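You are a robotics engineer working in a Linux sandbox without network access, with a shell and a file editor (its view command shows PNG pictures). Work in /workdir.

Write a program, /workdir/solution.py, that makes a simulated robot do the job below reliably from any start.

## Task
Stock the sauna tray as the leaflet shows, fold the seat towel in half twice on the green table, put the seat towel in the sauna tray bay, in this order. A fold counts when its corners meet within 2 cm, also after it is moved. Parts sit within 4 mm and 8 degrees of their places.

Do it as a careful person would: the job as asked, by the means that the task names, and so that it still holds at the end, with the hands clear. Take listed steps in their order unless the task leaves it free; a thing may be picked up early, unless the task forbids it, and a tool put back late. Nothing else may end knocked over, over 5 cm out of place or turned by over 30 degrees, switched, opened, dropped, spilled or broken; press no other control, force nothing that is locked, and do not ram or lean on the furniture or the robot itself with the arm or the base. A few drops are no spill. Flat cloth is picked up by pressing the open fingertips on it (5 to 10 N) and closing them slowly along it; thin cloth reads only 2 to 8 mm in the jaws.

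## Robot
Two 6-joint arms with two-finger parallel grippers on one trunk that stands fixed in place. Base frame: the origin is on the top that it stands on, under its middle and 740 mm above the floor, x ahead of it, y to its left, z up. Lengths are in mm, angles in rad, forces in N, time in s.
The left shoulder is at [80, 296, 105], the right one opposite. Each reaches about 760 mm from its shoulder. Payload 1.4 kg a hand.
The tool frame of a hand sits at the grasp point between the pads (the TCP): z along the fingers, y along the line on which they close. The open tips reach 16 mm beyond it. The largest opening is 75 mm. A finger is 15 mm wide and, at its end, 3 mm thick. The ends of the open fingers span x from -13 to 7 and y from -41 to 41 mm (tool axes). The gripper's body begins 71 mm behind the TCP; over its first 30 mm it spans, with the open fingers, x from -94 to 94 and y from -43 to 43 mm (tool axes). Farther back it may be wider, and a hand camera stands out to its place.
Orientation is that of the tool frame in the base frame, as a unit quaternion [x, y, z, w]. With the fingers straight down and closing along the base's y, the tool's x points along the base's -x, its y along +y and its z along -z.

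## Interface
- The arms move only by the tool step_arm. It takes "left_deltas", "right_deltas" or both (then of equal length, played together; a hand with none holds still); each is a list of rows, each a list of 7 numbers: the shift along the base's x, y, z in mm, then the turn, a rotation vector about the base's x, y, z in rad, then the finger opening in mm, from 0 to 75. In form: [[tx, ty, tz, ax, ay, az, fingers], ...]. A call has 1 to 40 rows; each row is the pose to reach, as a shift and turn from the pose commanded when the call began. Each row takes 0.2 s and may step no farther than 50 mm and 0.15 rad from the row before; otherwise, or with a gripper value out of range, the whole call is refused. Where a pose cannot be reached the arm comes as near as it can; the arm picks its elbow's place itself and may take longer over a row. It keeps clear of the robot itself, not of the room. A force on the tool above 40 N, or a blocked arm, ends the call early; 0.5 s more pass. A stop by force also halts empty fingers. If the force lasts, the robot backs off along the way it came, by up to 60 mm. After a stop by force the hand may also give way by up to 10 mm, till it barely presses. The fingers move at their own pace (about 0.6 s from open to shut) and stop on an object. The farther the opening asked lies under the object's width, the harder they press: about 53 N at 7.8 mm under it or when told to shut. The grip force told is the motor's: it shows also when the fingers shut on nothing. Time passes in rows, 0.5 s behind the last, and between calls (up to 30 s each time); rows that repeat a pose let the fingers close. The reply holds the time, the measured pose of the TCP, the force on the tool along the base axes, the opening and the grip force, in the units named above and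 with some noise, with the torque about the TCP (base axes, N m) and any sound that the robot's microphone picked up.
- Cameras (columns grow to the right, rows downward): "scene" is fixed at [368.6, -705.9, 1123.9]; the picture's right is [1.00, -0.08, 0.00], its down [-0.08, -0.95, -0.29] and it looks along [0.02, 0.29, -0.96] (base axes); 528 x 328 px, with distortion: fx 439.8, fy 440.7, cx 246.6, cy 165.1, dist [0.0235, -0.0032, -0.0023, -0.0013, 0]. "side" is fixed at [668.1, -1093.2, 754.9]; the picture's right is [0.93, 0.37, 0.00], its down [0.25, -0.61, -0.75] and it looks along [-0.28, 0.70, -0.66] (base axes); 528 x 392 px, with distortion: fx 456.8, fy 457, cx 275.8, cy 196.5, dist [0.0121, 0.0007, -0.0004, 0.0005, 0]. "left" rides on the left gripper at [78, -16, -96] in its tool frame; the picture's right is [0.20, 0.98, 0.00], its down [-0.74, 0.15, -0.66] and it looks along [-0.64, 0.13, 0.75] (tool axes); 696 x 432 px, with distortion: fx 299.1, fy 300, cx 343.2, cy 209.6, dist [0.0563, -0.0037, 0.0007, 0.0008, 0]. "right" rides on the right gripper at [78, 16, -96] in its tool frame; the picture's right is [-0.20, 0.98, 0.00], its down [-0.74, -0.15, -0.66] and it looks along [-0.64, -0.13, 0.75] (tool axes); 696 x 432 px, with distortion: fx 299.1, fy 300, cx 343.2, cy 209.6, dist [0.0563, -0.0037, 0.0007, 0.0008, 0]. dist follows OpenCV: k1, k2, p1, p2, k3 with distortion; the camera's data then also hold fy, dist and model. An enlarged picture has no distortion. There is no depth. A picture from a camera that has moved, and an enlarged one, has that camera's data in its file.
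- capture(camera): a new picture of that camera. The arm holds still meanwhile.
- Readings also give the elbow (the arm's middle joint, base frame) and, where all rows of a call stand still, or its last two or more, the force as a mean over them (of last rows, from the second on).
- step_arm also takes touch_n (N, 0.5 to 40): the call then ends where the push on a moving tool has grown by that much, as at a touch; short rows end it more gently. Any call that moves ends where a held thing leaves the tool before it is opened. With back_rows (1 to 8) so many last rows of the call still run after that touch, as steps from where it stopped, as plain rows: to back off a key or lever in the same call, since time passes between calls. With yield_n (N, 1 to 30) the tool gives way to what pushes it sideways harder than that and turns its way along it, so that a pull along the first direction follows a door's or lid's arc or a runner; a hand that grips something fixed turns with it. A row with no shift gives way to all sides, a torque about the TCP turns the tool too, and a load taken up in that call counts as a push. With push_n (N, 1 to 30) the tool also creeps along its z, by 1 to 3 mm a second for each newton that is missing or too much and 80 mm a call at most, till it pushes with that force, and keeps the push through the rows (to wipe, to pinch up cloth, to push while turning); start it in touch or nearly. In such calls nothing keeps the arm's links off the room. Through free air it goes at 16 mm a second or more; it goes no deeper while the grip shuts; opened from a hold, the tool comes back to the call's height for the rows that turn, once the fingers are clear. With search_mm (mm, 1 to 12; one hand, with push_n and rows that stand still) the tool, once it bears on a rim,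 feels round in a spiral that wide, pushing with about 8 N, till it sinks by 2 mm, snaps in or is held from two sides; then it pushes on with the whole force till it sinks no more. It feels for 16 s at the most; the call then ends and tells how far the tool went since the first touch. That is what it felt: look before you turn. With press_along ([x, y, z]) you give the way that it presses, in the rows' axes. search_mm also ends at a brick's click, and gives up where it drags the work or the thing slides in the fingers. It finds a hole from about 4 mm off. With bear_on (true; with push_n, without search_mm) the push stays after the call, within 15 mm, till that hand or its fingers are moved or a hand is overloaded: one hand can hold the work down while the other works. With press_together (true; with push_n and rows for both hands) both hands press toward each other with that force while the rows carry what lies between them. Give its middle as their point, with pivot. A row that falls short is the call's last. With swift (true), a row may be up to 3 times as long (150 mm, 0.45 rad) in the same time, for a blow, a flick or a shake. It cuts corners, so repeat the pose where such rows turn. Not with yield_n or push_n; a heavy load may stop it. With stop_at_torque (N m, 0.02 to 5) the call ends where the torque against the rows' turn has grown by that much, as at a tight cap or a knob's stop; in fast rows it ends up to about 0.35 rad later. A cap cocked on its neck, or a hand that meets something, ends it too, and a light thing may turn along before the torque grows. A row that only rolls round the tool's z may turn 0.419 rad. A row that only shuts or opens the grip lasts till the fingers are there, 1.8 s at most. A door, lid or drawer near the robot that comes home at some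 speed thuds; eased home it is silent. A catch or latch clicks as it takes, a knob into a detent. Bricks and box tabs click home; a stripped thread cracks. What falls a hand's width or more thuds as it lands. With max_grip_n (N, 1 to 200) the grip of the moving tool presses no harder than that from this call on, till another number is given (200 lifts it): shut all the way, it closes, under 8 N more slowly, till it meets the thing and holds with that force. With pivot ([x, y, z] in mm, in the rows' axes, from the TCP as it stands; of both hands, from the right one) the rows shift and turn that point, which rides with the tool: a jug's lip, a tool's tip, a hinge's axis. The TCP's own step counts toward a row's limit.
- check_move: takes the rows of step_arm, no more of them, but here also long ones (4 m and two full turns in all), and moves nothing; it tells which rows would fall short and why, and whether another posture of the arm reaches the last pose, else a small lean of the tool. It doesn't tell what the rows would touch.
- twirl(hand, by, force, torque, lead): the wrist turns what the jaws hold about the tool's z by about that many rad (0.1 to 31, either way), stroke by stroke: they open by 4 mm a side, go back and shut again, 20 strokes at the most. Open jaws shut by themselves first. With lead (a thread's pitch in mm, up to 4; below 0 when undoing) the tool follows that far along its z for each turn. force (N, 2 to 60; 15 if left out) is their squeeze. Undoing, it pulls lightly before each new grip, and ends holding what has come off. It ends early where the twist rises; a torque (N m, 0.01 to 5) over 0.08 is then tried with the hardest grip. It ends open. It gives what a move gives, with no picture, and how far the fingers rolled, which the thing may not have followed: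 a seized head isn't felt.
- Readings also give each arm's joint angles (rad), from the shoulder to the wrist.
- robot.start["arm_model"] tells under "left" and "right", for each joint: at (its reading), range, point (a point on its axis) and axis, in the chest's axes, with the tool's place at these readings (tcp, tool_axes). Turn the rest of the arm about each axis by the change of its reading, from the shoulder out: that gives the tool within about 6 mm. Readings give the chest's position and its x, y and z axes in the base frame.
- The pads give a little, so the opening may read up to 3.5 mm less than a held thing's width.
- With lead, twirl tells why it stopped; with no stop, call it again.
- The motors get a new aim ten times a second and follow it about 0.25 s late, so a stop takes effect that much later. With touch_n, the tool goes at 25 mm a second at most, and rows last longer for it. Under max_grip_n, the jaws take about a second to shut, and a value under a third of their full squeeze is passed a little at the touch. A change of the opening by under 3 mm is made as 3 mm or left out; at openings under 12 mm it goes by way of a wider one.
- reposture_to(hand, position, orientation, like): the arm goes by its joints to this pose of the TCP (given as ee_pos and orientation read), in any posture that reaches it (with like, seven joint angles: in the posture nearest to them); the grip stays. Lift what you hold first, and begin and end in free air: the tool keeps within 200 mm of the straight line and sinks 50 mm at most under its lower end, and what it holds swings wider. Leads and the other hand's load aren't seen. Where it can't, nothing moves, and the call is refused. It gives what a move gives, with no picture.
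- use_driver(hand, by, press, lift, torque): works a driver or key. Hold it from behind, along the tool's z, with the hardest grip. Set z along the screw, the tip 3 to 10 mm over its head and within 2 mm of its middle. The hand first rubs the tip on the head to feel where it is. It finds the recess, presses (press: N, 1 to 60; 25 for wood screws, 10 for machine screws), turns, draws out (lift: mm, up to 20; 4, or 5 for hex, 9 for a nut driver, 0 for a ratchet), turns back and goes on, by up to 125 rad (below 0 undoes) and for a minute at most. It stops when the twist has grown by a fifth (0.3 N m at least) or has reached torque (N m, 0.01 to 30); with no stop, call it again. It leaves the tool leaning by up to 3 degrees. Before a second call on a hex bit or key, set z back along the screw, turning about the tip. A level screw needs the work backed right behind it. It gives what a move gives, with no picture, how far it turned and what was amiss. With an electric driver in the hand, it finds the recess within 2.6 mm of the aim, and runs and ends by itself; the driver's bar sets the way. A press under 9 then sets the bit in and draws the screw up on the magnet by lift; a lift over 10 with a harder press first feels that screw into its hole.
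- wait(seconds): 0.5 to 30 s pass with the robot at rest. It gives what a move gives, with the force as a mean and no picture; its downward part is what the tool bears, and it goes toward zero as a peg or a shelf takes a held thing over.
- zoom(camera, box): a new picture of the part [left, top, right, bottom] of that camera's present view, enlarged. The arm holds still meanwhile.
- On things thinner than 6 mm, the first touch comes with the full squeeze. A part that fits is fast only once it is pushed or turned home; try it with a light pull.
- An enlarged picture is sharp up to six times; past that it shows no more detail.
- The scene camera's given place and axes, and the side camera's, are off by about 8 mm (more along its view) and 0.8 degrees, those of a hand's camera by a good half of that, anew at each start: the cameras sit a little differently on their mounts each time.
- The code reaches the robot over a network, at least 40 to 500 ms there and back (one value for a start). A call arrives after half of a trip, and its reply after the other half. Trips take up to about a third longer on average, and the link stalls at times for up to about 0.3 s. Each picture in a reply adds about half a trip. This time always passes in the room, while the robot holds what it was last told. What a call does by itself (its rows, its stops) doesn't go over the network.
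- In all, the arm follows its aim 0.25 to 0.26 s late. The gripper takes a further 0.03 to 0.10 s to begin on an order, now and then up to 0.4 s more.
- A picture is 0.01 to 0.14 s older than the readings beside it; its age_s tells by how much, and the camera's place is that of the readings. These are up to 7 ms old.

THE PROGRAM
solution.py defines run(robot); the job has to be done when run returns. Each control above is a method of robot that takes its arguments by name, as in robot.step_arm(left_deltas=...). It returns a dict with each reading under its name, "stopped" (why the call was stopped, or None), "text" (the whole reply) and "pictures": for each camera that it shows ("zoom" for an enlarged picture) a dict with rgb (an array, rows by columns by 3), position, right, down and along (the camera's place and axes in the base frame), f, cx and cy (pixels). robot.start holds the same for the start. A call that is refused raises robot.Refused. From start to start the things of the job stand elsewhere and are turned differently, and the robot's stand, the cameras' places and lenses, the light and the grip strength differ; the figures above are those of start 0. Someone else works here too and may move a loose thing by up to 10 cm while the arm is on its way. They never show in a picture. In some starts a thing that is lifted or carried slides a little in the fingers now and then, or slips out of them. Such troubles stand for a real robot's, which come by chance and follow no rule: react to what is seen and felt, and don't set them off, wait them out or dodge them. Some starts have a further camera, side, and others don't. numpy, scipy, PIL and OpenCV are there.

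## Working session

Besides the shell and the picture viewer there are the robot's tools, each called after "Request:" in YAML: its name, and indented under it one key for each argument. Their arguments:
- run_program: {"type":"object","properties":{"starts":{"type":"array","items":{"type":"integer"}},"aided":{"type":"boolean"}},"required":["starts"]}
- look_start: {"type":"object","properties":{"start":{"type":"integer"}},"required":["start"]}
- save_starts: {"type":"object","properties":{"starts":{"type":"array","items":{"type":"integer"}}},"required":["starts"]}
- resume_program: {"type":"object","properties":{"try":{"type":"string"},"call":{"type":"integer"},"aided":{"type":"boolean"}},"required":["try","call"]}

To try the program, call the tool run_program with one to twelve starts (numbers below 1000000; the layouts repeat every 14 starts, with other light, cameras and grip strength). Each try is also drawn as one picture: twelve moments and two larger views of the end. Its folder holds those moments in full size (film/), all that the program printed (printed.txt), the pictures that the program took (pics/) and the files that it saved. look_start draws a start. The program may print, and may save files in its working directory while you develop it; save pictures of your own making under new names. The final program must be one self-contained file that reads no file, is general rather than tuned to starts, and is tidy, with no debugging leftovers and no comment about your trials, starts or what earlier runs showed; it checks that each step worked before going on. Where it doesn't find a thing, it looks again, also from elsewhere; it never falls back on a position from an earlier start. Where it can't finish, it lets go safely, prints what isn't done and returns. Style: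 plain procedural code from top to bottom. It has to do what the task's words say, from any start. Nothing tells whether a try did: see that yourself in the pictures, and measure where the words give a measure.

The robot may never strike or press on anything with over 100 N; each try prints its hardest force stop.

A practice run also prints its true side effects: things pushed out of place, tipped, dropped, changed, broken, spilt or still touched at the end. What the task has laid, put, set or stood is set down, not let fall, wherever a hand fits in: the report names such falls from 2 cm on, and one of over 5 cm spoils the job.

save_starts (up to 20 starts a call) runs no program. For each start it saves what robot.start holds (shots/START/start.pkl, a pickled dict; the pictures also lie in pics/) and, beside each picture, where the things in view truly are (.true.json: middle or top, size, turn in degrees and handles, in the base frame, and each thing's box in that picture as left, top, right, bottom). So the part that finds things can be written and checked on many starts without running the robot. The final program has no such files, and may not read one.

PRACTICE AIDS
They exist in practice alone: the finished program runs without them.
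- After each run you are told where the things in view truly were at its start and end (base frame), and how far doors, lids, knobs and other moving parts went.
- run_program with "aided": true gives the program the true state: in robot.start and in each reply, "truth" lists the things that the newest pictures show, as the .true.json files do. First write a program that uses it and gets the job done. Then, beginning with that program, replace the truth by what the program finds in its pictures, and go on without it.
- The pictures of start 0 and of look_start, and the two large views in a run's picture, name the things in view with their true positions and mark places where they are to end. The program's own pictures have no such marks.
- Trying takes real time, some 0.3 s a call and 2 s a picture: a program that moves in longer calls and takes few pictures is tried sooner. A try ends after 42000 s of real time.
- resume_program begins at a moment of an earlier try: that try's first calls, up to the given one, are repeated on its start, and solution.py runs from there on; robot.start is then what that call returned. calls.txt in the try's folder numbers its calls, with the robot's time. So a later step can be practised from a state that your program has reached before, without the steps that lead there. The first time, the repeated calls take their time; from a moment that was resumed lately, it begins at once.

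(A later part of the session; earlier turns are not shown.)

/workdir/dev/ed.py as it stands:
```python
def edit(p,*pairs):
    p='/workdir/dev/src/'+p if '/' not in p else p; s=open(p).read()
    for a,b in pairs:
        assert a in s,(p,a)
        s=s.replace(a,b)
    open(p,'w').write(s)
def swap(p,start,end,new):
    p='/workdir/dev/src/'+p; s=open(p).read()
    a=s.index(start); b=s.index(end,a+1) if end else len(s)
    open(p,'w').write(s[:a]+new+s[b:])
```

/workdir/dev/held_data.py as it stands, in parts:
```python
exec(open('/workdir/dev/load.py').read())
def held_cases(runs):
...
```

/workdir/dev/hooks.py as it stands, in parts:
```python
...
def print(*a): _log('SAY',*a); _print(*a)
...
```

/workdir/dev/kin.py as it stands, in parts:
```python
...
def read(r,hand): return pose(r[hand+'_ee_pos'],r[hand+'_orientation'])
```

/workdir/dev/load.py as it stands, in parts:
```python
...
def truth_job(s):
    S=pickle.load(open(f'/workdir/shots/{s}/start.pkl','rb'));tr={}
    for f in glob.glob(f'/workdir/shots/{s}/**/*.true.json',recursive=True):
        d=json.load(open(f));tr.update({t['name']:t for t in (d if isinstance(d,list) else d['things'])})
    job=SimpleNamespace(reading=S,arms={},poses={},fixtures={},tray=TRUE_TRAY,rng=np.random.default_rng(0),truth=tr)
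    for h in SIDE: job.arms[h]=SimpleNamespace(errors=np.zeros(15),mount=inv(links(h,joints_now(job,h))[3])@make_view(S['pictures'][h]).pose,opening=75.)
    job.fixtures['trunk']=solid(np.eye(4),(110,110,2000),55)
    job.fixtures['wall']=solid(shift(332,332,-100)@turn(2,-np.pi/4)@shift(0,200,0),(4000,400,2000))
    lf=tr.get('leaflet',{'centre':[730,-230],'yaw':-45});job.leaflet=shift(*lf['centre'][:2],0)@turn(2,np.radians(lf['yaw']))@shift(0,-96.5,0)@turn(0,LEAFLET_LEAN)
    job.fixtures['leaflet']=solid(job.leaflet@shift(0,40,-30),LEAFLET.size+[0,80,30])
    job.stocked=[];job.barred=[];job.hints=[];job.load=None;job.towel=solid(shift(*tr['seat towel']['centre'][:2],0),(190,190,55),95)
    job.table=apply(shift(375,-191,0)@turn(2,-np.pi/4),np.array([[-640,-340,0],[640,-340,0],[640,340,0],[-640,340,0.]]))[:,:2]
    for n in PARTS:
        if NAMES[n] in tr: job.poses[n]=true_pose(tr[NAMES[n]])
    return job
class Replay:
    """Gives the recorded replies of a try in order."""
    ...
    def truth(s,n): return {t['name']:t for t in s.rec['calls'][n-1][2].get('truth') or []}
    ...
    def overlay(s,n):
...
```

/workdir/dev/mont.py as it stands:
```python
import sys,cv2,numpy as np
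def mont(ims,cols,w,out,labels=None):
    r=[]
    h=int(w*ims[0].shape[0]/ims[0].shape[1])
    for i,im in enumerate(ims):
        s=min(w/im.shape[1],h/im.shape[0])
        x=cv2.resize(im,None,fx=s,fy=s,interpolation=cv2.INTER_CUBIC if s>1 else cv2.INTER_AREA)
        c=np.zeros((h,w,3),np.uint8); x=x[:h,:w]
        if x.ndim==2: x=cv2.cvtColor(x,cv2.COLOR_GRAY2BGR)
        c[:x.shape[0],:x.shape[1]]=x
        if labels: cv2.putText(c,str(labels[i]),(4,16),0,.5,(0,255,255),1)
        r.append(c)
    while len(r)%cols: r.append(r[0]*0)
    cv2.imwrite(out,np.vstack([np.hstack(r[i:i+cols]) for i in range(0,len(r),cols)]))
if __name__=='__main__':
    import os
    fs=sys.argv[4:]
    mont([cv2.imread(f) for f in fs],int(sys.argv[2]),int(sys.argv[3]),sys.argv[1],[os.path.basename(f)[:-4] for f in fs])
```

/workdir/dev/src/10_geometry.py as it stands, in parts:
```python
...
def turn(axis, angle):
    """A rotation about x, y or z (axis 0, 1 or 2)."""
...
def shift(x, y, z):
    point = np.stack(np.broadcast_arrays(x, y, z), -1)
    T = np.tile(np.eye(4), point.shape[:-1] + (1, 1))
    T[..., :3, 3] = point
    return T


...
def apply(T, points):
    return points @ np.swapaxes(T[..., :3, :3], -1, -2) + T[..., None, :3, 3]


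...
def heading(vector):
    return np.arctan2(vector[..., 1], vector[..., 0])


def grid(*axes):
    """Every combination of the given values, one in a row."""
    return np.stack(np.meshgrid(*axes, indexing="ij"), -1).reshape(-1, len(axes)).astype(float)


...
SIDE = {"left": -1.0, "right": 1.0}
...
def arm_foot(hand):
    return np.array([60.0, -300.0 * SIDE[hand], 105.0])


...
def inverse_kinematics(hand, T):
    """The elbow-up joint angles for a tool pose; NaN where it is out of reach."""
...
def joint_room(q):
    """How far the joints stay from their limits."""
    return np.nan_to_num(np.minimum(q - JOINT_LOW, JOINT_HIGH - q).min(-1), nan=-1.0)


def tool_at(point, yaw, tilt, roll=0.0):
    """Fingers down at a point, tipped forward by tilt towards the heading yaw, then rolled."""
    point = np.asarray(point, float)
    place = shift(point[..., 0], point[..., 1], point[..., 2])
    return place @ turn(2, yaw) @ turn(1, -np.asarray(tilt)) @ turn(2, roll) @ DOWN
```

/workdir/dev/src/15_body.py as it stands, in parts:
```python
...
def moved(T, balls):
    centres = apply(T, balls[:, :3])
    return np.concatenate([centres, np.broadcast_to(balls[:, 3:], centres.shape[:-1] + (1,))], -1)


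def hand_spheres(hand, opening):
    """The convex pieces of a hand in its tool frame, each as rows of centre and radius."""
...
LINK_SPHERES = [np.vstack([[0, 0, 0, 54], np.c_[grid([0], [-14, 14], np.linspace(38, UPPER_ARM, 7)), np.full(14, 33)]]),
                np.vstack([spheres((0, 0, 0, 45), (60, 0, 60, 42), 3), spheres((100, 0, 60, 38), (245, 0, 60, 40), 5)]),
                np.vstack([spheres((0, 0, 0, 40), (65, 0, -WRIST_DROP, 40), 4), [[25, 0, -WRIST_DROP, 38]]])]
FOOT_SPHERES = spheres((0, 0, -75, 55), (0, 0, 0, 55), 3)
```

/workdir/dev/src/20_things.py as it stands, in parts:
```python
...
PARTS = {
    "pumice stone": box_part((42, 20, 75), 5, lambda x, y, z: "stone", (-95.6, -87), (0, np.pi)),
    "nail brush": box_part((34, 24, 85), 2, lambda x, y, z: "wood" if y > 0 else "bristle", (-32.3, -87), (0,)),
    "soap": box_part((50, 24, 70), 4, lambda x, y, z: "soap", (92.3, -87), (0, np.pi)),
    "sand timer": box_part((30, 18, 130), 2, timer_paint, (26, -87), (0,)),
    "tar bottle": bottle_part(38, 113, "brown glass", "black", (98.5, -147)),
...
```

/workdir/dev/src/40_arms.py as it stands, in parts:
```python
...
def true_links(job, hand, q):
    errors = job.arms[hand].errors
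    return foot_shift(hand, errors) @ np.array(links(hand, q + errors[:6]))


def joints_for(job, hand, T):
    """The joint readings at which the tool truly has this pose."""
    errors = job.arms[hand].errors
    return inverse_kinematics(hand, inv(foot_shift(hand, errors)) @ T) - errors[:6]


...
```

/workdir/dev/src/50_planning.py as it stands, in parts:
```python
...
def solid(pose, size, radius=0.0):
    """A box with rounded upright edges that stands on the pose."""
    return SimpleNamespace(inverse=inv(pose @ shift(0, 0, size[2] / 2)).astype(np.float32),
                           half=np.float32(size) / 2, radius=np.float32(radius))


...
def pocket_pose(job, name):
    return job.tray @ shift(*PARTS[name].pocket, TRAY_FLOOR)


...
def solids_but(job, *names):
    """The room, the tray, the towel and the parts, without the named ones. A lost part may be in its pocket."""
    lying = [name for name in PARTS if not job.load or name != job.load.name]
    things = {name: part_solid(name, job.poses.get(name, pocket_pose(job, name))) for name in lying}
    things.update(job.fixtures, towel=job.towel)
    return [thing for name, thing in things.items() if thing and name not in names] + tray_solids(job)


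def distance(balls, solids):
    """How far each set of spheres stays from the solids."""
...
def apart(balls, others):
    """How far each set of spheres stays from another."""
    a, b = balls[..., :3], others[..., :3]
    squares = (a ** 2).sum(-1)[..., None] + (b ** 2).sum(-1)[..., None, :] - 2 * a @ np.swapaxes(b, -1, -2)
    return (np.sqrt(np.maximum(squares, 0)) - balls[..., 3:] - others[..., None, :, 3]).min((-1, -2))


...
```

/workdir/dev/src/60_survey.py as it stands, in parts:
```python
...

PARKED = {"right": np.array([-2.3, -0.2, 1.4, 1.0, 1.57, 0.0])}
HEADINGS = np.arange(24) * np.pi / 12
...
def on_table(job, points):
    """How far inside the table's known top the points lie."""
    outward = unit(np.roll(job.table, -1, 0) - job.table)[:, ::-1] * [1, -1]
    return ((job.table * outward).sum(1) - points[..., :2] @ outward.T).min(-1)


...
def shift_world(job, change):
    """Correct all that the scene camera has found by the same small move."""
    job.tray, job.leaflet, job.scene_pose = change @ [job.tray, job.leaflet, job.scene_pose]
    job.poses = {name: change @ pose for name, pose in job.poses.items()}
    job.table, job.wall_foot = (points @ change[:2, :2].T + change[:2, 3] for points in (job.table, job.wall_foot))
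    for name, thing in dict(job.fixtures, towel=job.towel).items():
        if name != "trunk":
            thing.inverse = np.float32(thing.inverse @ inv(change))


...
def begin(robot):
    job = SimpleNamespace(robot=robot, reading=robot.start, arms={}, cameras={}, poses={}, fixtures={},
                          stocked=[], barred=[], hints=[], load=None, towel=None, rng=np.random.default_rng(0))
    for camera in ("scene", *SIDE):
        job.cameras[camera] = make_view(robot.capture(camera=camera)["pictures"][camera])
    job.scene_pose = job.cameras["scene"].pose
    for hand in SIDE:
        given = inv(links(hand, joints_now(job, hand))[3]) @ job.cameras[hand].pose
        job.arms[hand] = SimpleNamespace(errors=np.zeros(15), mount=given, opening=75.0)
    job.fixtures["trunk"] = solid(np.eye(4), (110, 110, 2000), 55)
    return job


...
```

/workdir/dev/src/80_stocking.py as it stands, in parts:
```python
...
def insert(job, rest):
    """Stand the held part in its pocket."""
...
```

```bash
cd /workdir && grep -E "SAY|PLAN|seated|TIP|held thing" runs/021_start6/log.txt | cut -c1-125; grep -h seated runs/021_start{2,8,11}/log.txt | awk '{printf "%s %s/%s; ", $4,$(NF-1),$NF}'; python - <<'E'
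exec(open('dev/load.py').read())
R=Replay('021_start6')
L=[n for n in R.looks if R.looks[n][2]=='right']
prev={}
for n in sorted(R.looks):
    for k in ('nail brush','sauna sand timer'):
        t=R.truth(n).get(k)
        if t and (k not in prev or abs(t['yaw']-prev[k]['yaw'])>25 or abs(t['tilt']-prev[k]['tilt'])>25): print(n,k,t['centre'],t['yaw'],t['tilt']); prev[k]=t
import re
ns=[int(l.split()[0]) for l in open('runs/021_start6/log.txt') if 'seated' in l]
mont([R.overlay(n) for n in ns[:6]],3,430,'/workdir/tmp/m.png',ns[:6])
E
```

```text
52 t58 PLAN birch bottle relay 15 t6 h58 w29
67 t107 PLAN honey bottle relay 10 t6 h48 w41
82 t144 PLAN pumice stone relay 3 t-29 h19 w42
97 t169 PLAN pumice stone pocket 15 t0 h59 w20
112 t193 TIP pumice stone -1.0 -1.0 depth 23.8 dz 2.5 4 5 1 F-1*|0 -1 6 F-1|0 -1 11 F-0|-1 -0 23 F-0*
116 t197 seated pumice stone 1.61 0.90
118 t199 PLAN nail brush pocket 10 t12 h77 w24
128 t212   step r 14 d 86.5 -208.9 53.1 at 375 -473 228 F -2 1 -2 gap 0.0 43.2  stopped in row 10 (right hand): the held thin
128 t212 SAY Trying again: the nail brush slipped in the fingers.
161 t234 PLAN tar bottle relay 14 t6 h65 w38
176 t274 PLAN nail brush relay 5 t108 h45 w34
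190 t298 PLAN nail brush relay 9 t54 h45 w34
206 t324 PLAN nail brush pocket 15 t12 h61 w24
221 t351 TIP nail brush 1.0 -1.0 depth 23.6 dz 2.2 -4 6 -0 F-1*|2 -0 7 F-2|0 0 13 F-1|1 0 22 F-2*
225 t355 seated nail brush 1.84 1.08
227 t358 PLAN soap pocket 7 t30 h62 w24
243 t383 TIP soap -1.0 1.0 depth -0.0 dz 3.9 3 -4 -12 F-1|6 -4 0 F-1*|7 7 -4 F2|9 6 -6 F-1*
249 t394 TIP soap -1.0 -1.0 depth -0.0 dz -0.7 2 2 -10 F-1|6 5 -4 F-1*|8 -2 -3 F5|13 -1 -2 F9
255 t406 TIP soap -1.0 1.0 depth -0.0 dz -0.3 -3 -2 -7 F-0|6 -3 -4 F-1*|7 5 -3 F5|8 6 -4 F2*
261 t418 TIP soap -1.0 -1.0 depth -0.0 dz 0.9 2 3 -13 F-1|7 5 -3 F3*|6 -2 -4 F3|13 -0 -5 F-1*
262 t419 SAY Trying again: the soap does not go into its pocket.
282 t451 PLAN soap pocket 8 t30 h62 w24
297 t476 TIP soap -1.0 1.0 depth 23.2 dz 1.8 8 -2 -1 F-1*|-1 1 5 F-1|-1 0 13 F0|-1 -1 22 F-1*
301 t479 seated soap 2.22 0.91
303 t483 PLAN sand timer relay 6 t90 h74 w30
318 t506 PLAN sand timer relay 9 t72 h82 w30
333 t533 PLAN sand timer pocket 14 t24 h74 w18
342 t547   step r 15 d 68.4 -343.5 53.4 at 484 -486 221 F -3 1 -1 gap 0.0 44.2  stopped in row 11 (right hand): the held thin
342 t547 SAY Trying again: the sand timer slipped in the fingers.
379 t570 PLAN sand timer relay 6 t138 h82 w30
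394 t596 PLAN sand timer relay 8 t60 h66 w30
410 t624 PLAN sand timer pocket 11 t18 h82 w18
426 t655 TIP sand timer -1.0 -1.0 depth 25.3 dz -2.0 4 5 -4 F-1*|-2 1 7 F-2|-2 1 15 F0|-2 1 24 F-1*
430 t660 seated sand timer 1.63 1.50
432 t662 seated sand timer 1.52 1.19
434 t666 PLAN tar bottle pocket 14 t36 h73 w38
449 t696 TIP tar bottle -0.0 -1.0 depth 24.8 dz -0.0 4 2 -15 F-3|1 4 8 F-0|0 -0 15 F0|1 1 22 F-0
453 t701 seated tar bottle 1.33 0.76
456 t707 PLAN birch bottle relay 7 t102 h58 w29
470 t747 PLAN birch bottle pocket 8 t60 h58 w29
479 t759   step r 20 d 157.5 -233.2 214.5 at 379 -266 78 F -2 0 -1 gap 0.0 44.5  stopped in row 6 (right hand): the held thin
479 t759 SAY Trying again: the birch bottle slipped in the fingers.
504 t778 PLAN birch bottle relay 8 t90 h58 w29
518 t818 PLAN birch bottle pocket 8 t66 h66 w29
533 t846 TIP birch bottle -0.7 -0.7 depth 23.1 dz 0.0 2 2 -13 F0|1 2 10 F-0|-1 2 18 F-1|-2 2 23 F0
537 t850 seated birch bottle 1.66 0.47
540 t856 PLAN honey bottle pocket 8 t60 h48 w41
548 t871   step r 20 d 264.8 -447.5 127.1 at 469 -354 222 F 0 -0 -1 gap 0.0 41.6  stopped in row 19 (right hand): the held th
548 t871 SAY Trying again: the honey bottle slipped in the fingers.
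570 t888 PLAN honey bottle relay 8 t102 h48 w41
584 t931 PLAN honey bottle pocket 7 t60 h48 w41
600 t959 TIP honey bottle -0.0 -1.0 depth 22.9 dz 0.1 3 2 3 F0|2 -0 7 F-1|2 -0 13 F0|5 -1 22 F-0*
604 t964 seated honey bottle 1.51 0.40
606 t966 PLAN lotion bottle pocket 15 t0 h71 w34
620 t989 TIP lotion bottle -0.7 -0.7 depth 23.3 dz 0.0 2 -0 -14 F-1|2 2 9 F-0|-1 -0 16 F-1|-2 1 22 F5
624 t994 seated lotion bottle 1.45 0.48
pumice 1.62/1.00; nail 1.60/1.31; soap 2.14/1.32; sand 1.49/1.10; tar 1.40/0.75; birch 0.91/0.68; birch 1.42/0.66; honey 1.05/0.84; lotion 1.48/0.71; pumice 2.05/1.14; nail 1.47/0.97; soap 2.05/0.89; sand 1.29/1.23; sand 1.77/1.44; tar 1.28/0.76; birch 1.45/0.60; honey 1.62/0.48; lotion 1.74/0.97; pumice 2.11/1.04; nail 2.07/1.53; soap 1.93/1.17; sand 1.74/1.66; sand 1.51/1.46; sand 1.97/1.54; tar 1.29/0.60; birch 1.71/0.68; honey 1.85/0.59; lotion 1.94/1.07; 7 nail brush [330.0, -333.0, 43.0] -30.0 0
7 sauna sand timer [476.0, -253.0, 9.0] -35.0 90
131 nail brush [336.0, -312.0, 12.0] 46.0 90
185 nail brush [207.0, -404.0, 69.0] 15.0 90
201 nail brush [447.0, -180.0, 98.0] 131.0 179
313 sauna sand timer [224.0, -403.0, 70.0] -122.0 90
327 sauna sand timer [371.0, -243.0, 121.0] -69.0 1
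346 sauna sand timer [572.0, -513.0, 15.0] 40.0 90
404 sauna sand timer [325.0, -417.0, 123.0] 53.0 2
419 sauna sand timer [462.0, -583.0, 153.0] 135.0 9
```

View /workdir/tmp/m.png

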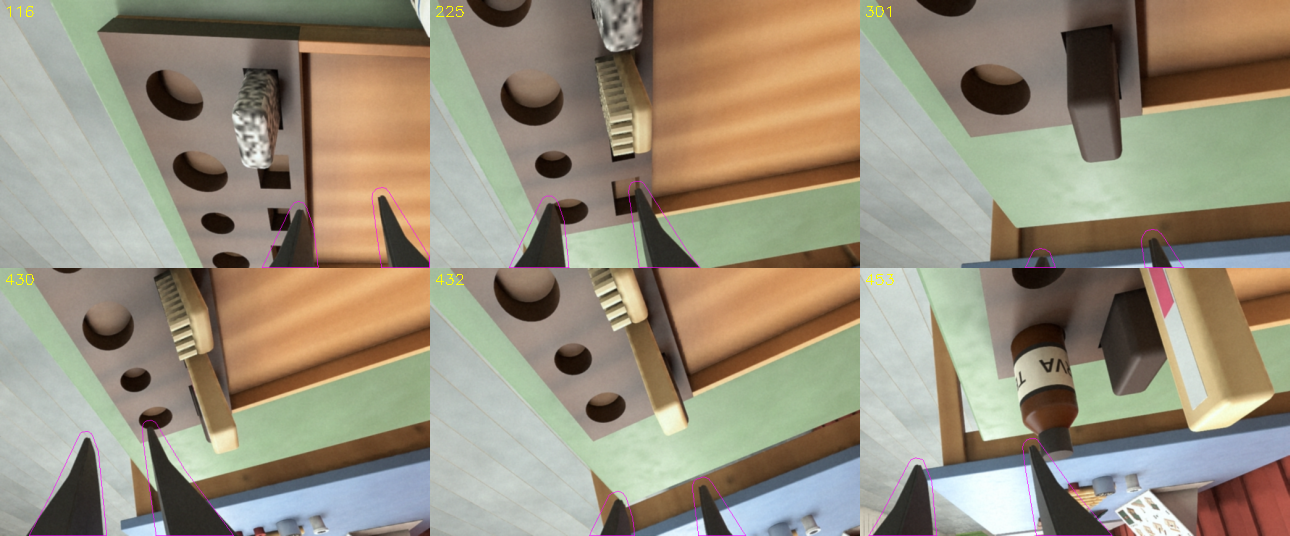

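```bash
cd /workdir
ls runs/00[5-8]_start3/pics | head -70 | tr '\n' ' '; python - <<'E'
exec(open('dev/load.py').read())
mont([cv2.imread('start0/pics/000_side.png'),cv2.imread('shots/4/pics/000_scene.png')],2,640,'/workdir/tmp/m.png',[0,4])
E
```

```text
runs/005_start3/pics: 000_left.json 000_left.png 000_right.json 000_right.png 000_scene.json 000_scene.png 000_side.json 000_side.png 006_left.json 006_left.png 009_left.json 009_left.png 011_left.json 011_left.png 014_zoom.json 014_zoom.png 015_zoom.json 015_zoom.png  runs/006_start3/pics: 016_zoom.json 016_zoom.png  runs/007_start3/pics: 017_zoom.json 017_zoom.png 019_scene.json 019_scene.png 020_zoom.json 020_zoom.png 026_right.json 026_right.png 029_right.json 029_right.png 033_zoom.json 033_zoom.png 034_side.json 034_side.png 035_zoom.json 035_zoom.png 037_zoom.json 037_zoom.png 038_zoom.json 038_zoom.png 042_zoom.json 042_zoom.png 043_zoom.json 043_zoom.png  runs/008_start3/pics: 000_left.json 000_left.png 000_right.json 000_right.png 000_scene.json 000_scene.png 000_side.json 000_side.png 005_scene.json 005_scene.png 006_zoom.json 006_zoom.png 007_right.json 007_right.png 010_zoom.json 010_zoom.png 011_right.json 011_right.png 015_zoom.json 
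```

View /workdir/tmp/m.png

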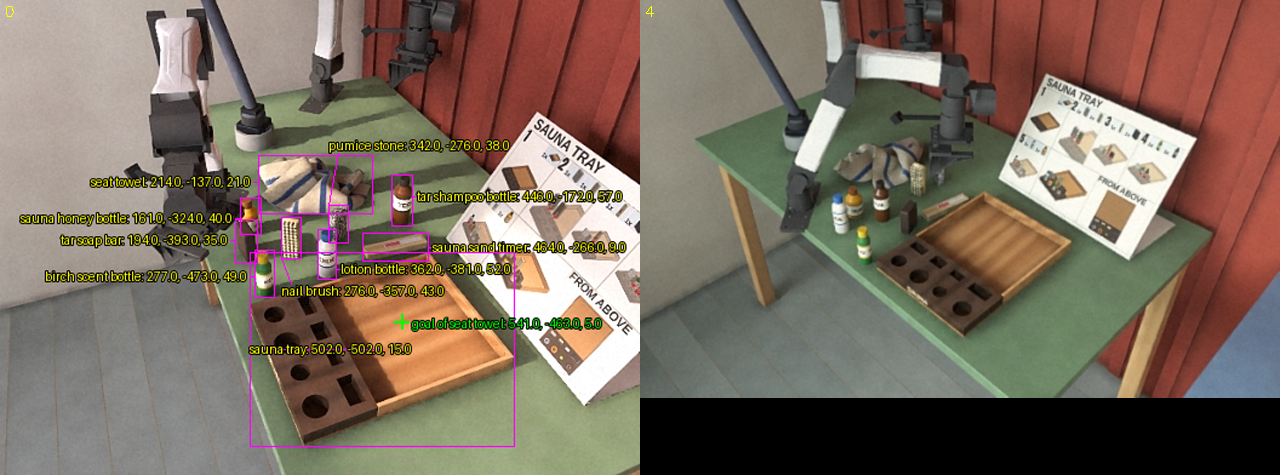

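```bash
cd /workdir && cat > dev/t28.py <<'E'
exec(open('dev/load.py').read())
tl=np.radians(np.arange(-60,150,2))
print('r:  '+' '.join('%8d'%r for r in range(120,700,50)))
for z in (20,60,120,180,250,320,400,480,540):
    row=[]
    for r in range(120,700,50):
        q=inverse_kinematics('right',tool_at(np.tile([60+r,-300,z],(len(tl),1)),0,tl)); ok=(joint_room(q)>0.03)&(abs(q[:,0])<1)
        row.append('%4d:%-3d'%tuple(np.degrees(tl[ok][[0,-1]]).round()) if ok.any() else '    -   ')
    print('%3d '%z+' '.join(row))
for s in range(14):
    job=truth_job(s); print(s,apply(job.leaflet,np.array([[-210,0,0.]]))[0,:2].round(),round(np.degrees(heading(job.leaflet[:3,0]))),'leaflet' in job.truth,job.truth['seat towel']['centre'][:2],end=' | ')
E
python dev/t28.py
```

```text
r:       120      170      220      270      320      370      420      470      520      570      620      670
 20  -60:42   -50:54   -40:54   -32:60   -24:70   -16:80    -8:82     2:86    14:90    26:94    38:102   50:110
 60  -48:46   -38:58   -30:66   -24:68   -18:76   -10:86    -2:88     6:90    18:94    30:98    40:104   52:112
120  -16:56   -16:64   -14:78   -10:82    -6:86     0:96     6:96    14:98    24:100   36:104   46:110   56:118
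180   14:58     6:74     4:86     4:96     6:100   10:104   16:104   22:106   32:108   42:112   52:116   64:124
250   34:58    26:86    22:100   20:112   20:118   24:116   28:114   34:116   44:116   52:120   62:124   72:132
320   50:58    42:96    38:130   36:132   36:128   36:126   40:124   48:124   56:126   64:128   72:134   82:144
400     -      58:148   54:148   52:144   52:140   54:136   58:136   64:136   70:136   78:140   86:146   98:148
480     -      72:148   70:148   68:148   70:148   72:148   76:146   80:146   86:148   94:148  104:148  122:138
540     -      86:148   84:148   84:148   84:148   86:148   90:148   94:148  100:148  108:148  122:148     -   
0 [ 513. -150.] -45 False [214.0, -137.0] | 1 [ 513. -150.] -45 False [233.0, -166.0] | 2 [ 513. -150.] -45 False [217.0, -139.0] | 3 [ 513. -150.] -45 False [253.0, -141.0] | 4 [ 578. -186.] -49 True [245.0, -123.0] | 5 [ 513. -150.] -45 False [266.0, -129.0] | 6 [ 560. -194.] -44 True [230.0, -108.0] | 7 [ 513. -150.] -45 False [279.0, -169.0] | 8 [ 498. -202.] -43 True [223.0, -124.0] | 9 [ 499. -202.] -36 True [283.0, -120.0] | 10 [ 513. -150.] -45 False [230.0, -118.0] | 11 [ 513. -150.] -45 False [276.0, -142.0] | 12 [ 511. -149.] -46 True [240.0, -164.0] | 13 [ 513. -150.] -45 False [232.0, -166.0] | 
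```

```bash
cd /workdir && python - <<'E'
exec(open('dev/ed.py').read())
edit('60_survey.py',('''    job.fixtures["trunk"] = solid(np.eye(4), (110, 110, 2000), 55)
''','''    job.fixtures.update(trunk=solid(np.eye(4), (110, 110, 110), 55), mast=solid(np.eye(4), (60, 60, 2000), 30))
'''),('''        if name != "trunk":''','''        if name not in ("trunk", "mast"):'''),
('''PARKED = {"right": np.array([-2.3, -0.2, 1.4, 1.0, 1.57, 0.0])}''','''PARKED = {"right": np.array([-2.3, -0.2, 1.4, 1.0, 1.57, 0.0]), "left": np.array([0.9, -0.75, 1.9, 1.3, 1.57, 0.0])}'''))
edit('/workdir/dev/load.py',("job.fixtures['trunk']=solid(np.eye(4),(110,110,2000),55)","job.fixtures.update(trunk=solid(np.eye(4),(110,110,110),55),mast=solid(np.eye(4),(60,60,2000),30))"))
E
cat > dev/src/90_cloth.py <<'E'


# ---------------------------------------------------------------- handling cloth

TOWEL_SIDE, TIP_LENGTH, PINCH_OPENING = 340.0, 16.0, 50.0
OTHER = {"left": "right", "right": "left"}


def upright(points, closing):
    """Tool poses with the fingers straight down, closing along a heading."""
    return tool_at(points, np.asarray(closing) - np.pi / 2, 0)


def within_reach(job, hand, poses, leans=np.arange(0, 1.8, 0.02)):
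    """Joint readings for the poses, each tipped outward as far as it takes to reach it."""
    places = poses[..., None, :3, 3]
    outward = shift(*np.moveaxis(places, -1, 0)) @ turn(2, heading(places - arm_foot(hand)))
    q = joints_for(job, hand, outward @ turn(1, -leans) @ inv(outward) @ poses[..., None, :, :])
    first = np.minimum(joint_room(q), 0.08).argmax(-1)
    return np.take_along_axis(q, first[..., None, None], -2)[..., 0, :]


def best_frame(job, stops, cloth):
    """The frame on the table in which the hands have most room at their stops and the cloth lies clear.

    A stop is a point and the heading along which the fingers close; cloth is a rectangle's two ranges.
    Gives the frame and, for each hand, whether its fingers are best the other way round (0 or pi).
    """
    x, y, yaw = grid(np.arange(60, 520, 20), np.arange(-460, 340, 20), np.arange(48) * np.pi / 24).T
    frames = shift(x, y, 0) @ turn(2, yaw)
    patch = apply(frames, grid(np.linspace(*cloth[0], 6), np.linspace(*cloth[1], 6), [20]))
    feet = [solid(shift(*arm_foot(hand)[:2], 0), (130, 130, 110), 65) for hand in SIDE]
    solids = solids_but(job, "towel")
    room = np.minimum(distance(np.insert(patch, 3, 0, -1), solids + feet), on_table(job, patch).min(1))
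    kept = np.argsort(-room)[:1500]
    frames, yaw, room, flips = frames[kept], yaw[kept], room[kept], {}
    for hand, rows in stops.items():
        rows = np.array(rows, float)
        poses = upright(apply(frames, rows[:, :3]), yaw[:, None] + rows[:, 3] + np.array([0, np.pi])[:, None, None])
        q = within_reach(job, hand, poses, np.arange(0, 1.8, 0.1))
        tipped_low = np.where(rows[:, 2] < 30, 60 * (true_links(job, hand, np.nan_to_num(q))[3][..., 2, 2] + 1) ** 0.5, 0)
        each = np.minimum(40, own_clearance(job, hand, q + [0, 0, 0, 0, 0, 0], 30, solids)) - tipped_low
        flips[hand], room = np.pi * each.min(-1).argmax(0), np.minimum(room, each.min(-1).max(0)) + 0.05 * each.mean(-1).max(0)
    best = room.argmax()
    return frames[best], {hand: flip[best] for hand, flip in flips.items()}, room[best]
E
cat > dev/t29.py <<'E'
exec(open('dev/load.py').read())
def own_clearance(job,hand,q,opening,solids):
    upper, fore, wrist, tool = true_links(job, hand, np.nan_to_num(q))
    fingers = moved(tool, np.vstack(hand_spheres(hand, opening))[::2])
    arm = np.concatenate([moved(fore, LINK_SPHERES[1]), moved(wrist, LINK_SPHERES[2])], -2)
    base = moved(upper, LINK_SPHERES[0])
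    whole = np.concatenate([fingers, arm, base], -2)
    return np.min([distance(whole,solids),apart(fingers, base[..., LINK_SPHERES[0][:, 2] < 180, :])+10,apart(fingers, moved(shift(*arm_foot(hand)), FOOT_SPHERES))+10,400*joint_room(q)],0)
for s in (0,8):
    job=truth_job(s); job.poses={n:pocket_pose(job,n) for n in PARTS}
    def show(name,stops,cloth):
        t=time.time(); F,fl,room=best_frame(job,stops,cloth)
        print(name,'room %.0f'%room,'yaw %.0f'%np.degrees(heading(F[:3,0])),{h:(apply(F,np.array(r)[:,:3])[:,:2].round().astype(int).tolist(),int(fl[h])) for h,r in stops.items()},'%.1fs'%(time.time()-t))
    for h in SIDE: show('drag '+h,{h:[(-60,0,490,0),(200,0,260,0),(455,0,45,0)],OTHER[h]:[(10,0,16,0),(80,0,16,0)]},((-80,455),(-100,100)))
    for sg in (1,-1):
        show('tri %d'%sg,{h:[(-40,y,320,0),(130,y,170,0),(270,y,40,0)] for h,y in (('left',205*sg),('right',-205*sg))},((-40,270),(-170,170)))
        show('lay %d'%sg,{h:[(-30,y,380,0),(170,y,190,0),(325,y,18,0),(15,y,16,0)] for h,y in (('left',150*sg),('right',-150*sg))},((-30,340),(-170,170)))
E
python dev/t29.py
```

```text
drag left room nan yaw 90 {'left': ([[280, -320], [280, -60], [280, 195]], 0), 'right': ([[280, -250], [280, -180]], 0)} 1.1s
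drag right room nan yaw -68 {'right': ([[177, 195], [277, -45], [374, -280]], 3), 'left': ([[204, 131], [231, 66]], 3)} 0.9s
tri 1 room 34 yaw 23 {'left': ([[85, 34], [242, 99], [371, 153]], 0), 'right': ([[241, -345], [399, -280], [528, -226]], 0)} 1.0s
lay 1 room nan yaw -22 {'left': ([[190, 150], [374, 74], [518, 14], [231, 133]], 0), 'right': ([[75, -127], [260, -204], [403, -263], [116, -144]], 3)} 1.2s
tri -1 room 36 yaw -172 {'left': ([[453, 108], [284, 86], [146, 68]], 3), 'right': ([[506, -298], [338, -320], [199, -338]], 3)} 1.0s
lay -1 room nan yaw 68 {'left': ([[367, -285], [444, -100], [503, 43], [384, -244]], 0), 'right': ([[90, -170], [166, 14], [226, 158], [107, -129]], 3)} 1.2s
drag left room nan yaw 90 {'left': ([[280, -320], [280, -60], [280, 195]], 0), 'right': ([[280, -250], [280, -180]], 0)} 0.9s
drag right room nan yaw -83 {'right': ([[252, 179], [286, -78], [319, -331]], 3), 'left': ([[261, 110], [270, 41]], 3)} 0.9s
tri 1 room 34 yaw -45 {'left': ([[337, 153], [457, 33], [556, -66]], 3), 'right': ([[47, -137], [167, -257], [266, -356]], 3)} 1.0s
lay 1 room nan yaw -22 {'left': ([[190, 150], [374, 74], [518, 14], [231, 133]], 0), 'right': ([[75, -127], [260, -204], [403, -263], [116, -144]], 3)} 1.3s
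tri -1 room 42 yaw 60 {'left': ([[378, -317], [463, -170], [533, -49]], 0), 'right': ([[22, -112], [107, 35], [177, 156]], 0)} 1.0s
lay -1 room nan yaw 68 {'left': ([[367, -285], [444, -100], [503, 43], [384, -244]], 0), 'right': ([[90, -170], [166, 14], [226, 158], [107, -129]], 3)} 1.3s/workdir/dev/src/90_cloth.py:41: RuntimeWarning: invalid value encountered in sqrt
  tipped_low = np.where(rows[:, 2] < 30, 60 * (true_links(job, hand, np.nan_to_num(q))[3][..., 2, 2] + 1) ** 0.5, 0)
```

```bash
cd /workdir && wc -l dev/src/*.py dev/*.py && ls runs | tail -30
```

```text
   124 dev/src/10_geometry.py
    28 dev/src/15_body.py
   137 dev/src/20_things.py
   209 dev/src/30_vision.py
   149 dev/src/40_arms.py
   140 dev/src/50_planning.py
   288 dev/src/60_survey.py
   171 dev/src/70_grasps.py
   351 dev/src/80_stocking.py
    45 dev/src/90_cloth.py
    18 dev/src/99_run.py
    32 dev/calfit.py
    11 dev/crop.py
    10 dev/ed.py
    39 dev/exp1.py
    32 dev/exp2.py
    16 dev/exp3.py
    63 dev/explib.py
    20 dev/gripview.py
    24 dev/held_data.py
    93 dev/hooks.py
    44 dev/kin.py
    76 dev/load.py
    18 dev/mont.py
     4 dev/ov.py
     4 dev/rp.py
    36 dev/t1.py
    21 dev/t10.py
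    15 dev/t11.py
    14 dev/t12.py
    12 dev/t13.py
    11 dev/t14.py
    16 dev/t15.py
    11 dev/t16.py
     6 dev/t17.py
    15 dev/t18.py
     7 dev/t19.py
    22 dev/t2.py
    20 dev/t20.py
    12 dev/t21.py
    25 dev/t22.py
    24 dev/t23.py
     7 dev/t24.py
     8 dev/t25.py
     8 dev/t26.py
    17 dev/t27.py
    11 dev/t28.py
    17 dev/t29.py
    20 dev/t3.py
    31 dev/t4.py
    12 dev/t5.py
    44 dev/t6.py
    21 dev/t7.py
    28 dev/t8.py
     6 dev/t9.py
    71 dev/vis0.py
    34 dev/x1.py
    20 dev/x2.py
  2768 total
010_start4
010_start8
011_start0
011_start1
011_start4
012_start0
012_start1
012_start4
013_start4
014_start4
015_start4
016_start0
016_start1
016_start4
017_start0
017_start1
017_start2
017_start3
018_start2
018_start6
018_start9
019_start8
020_start11
020_start2
020_start6
020_start8
021_start11
021_start2
021_start6
021_start8
```

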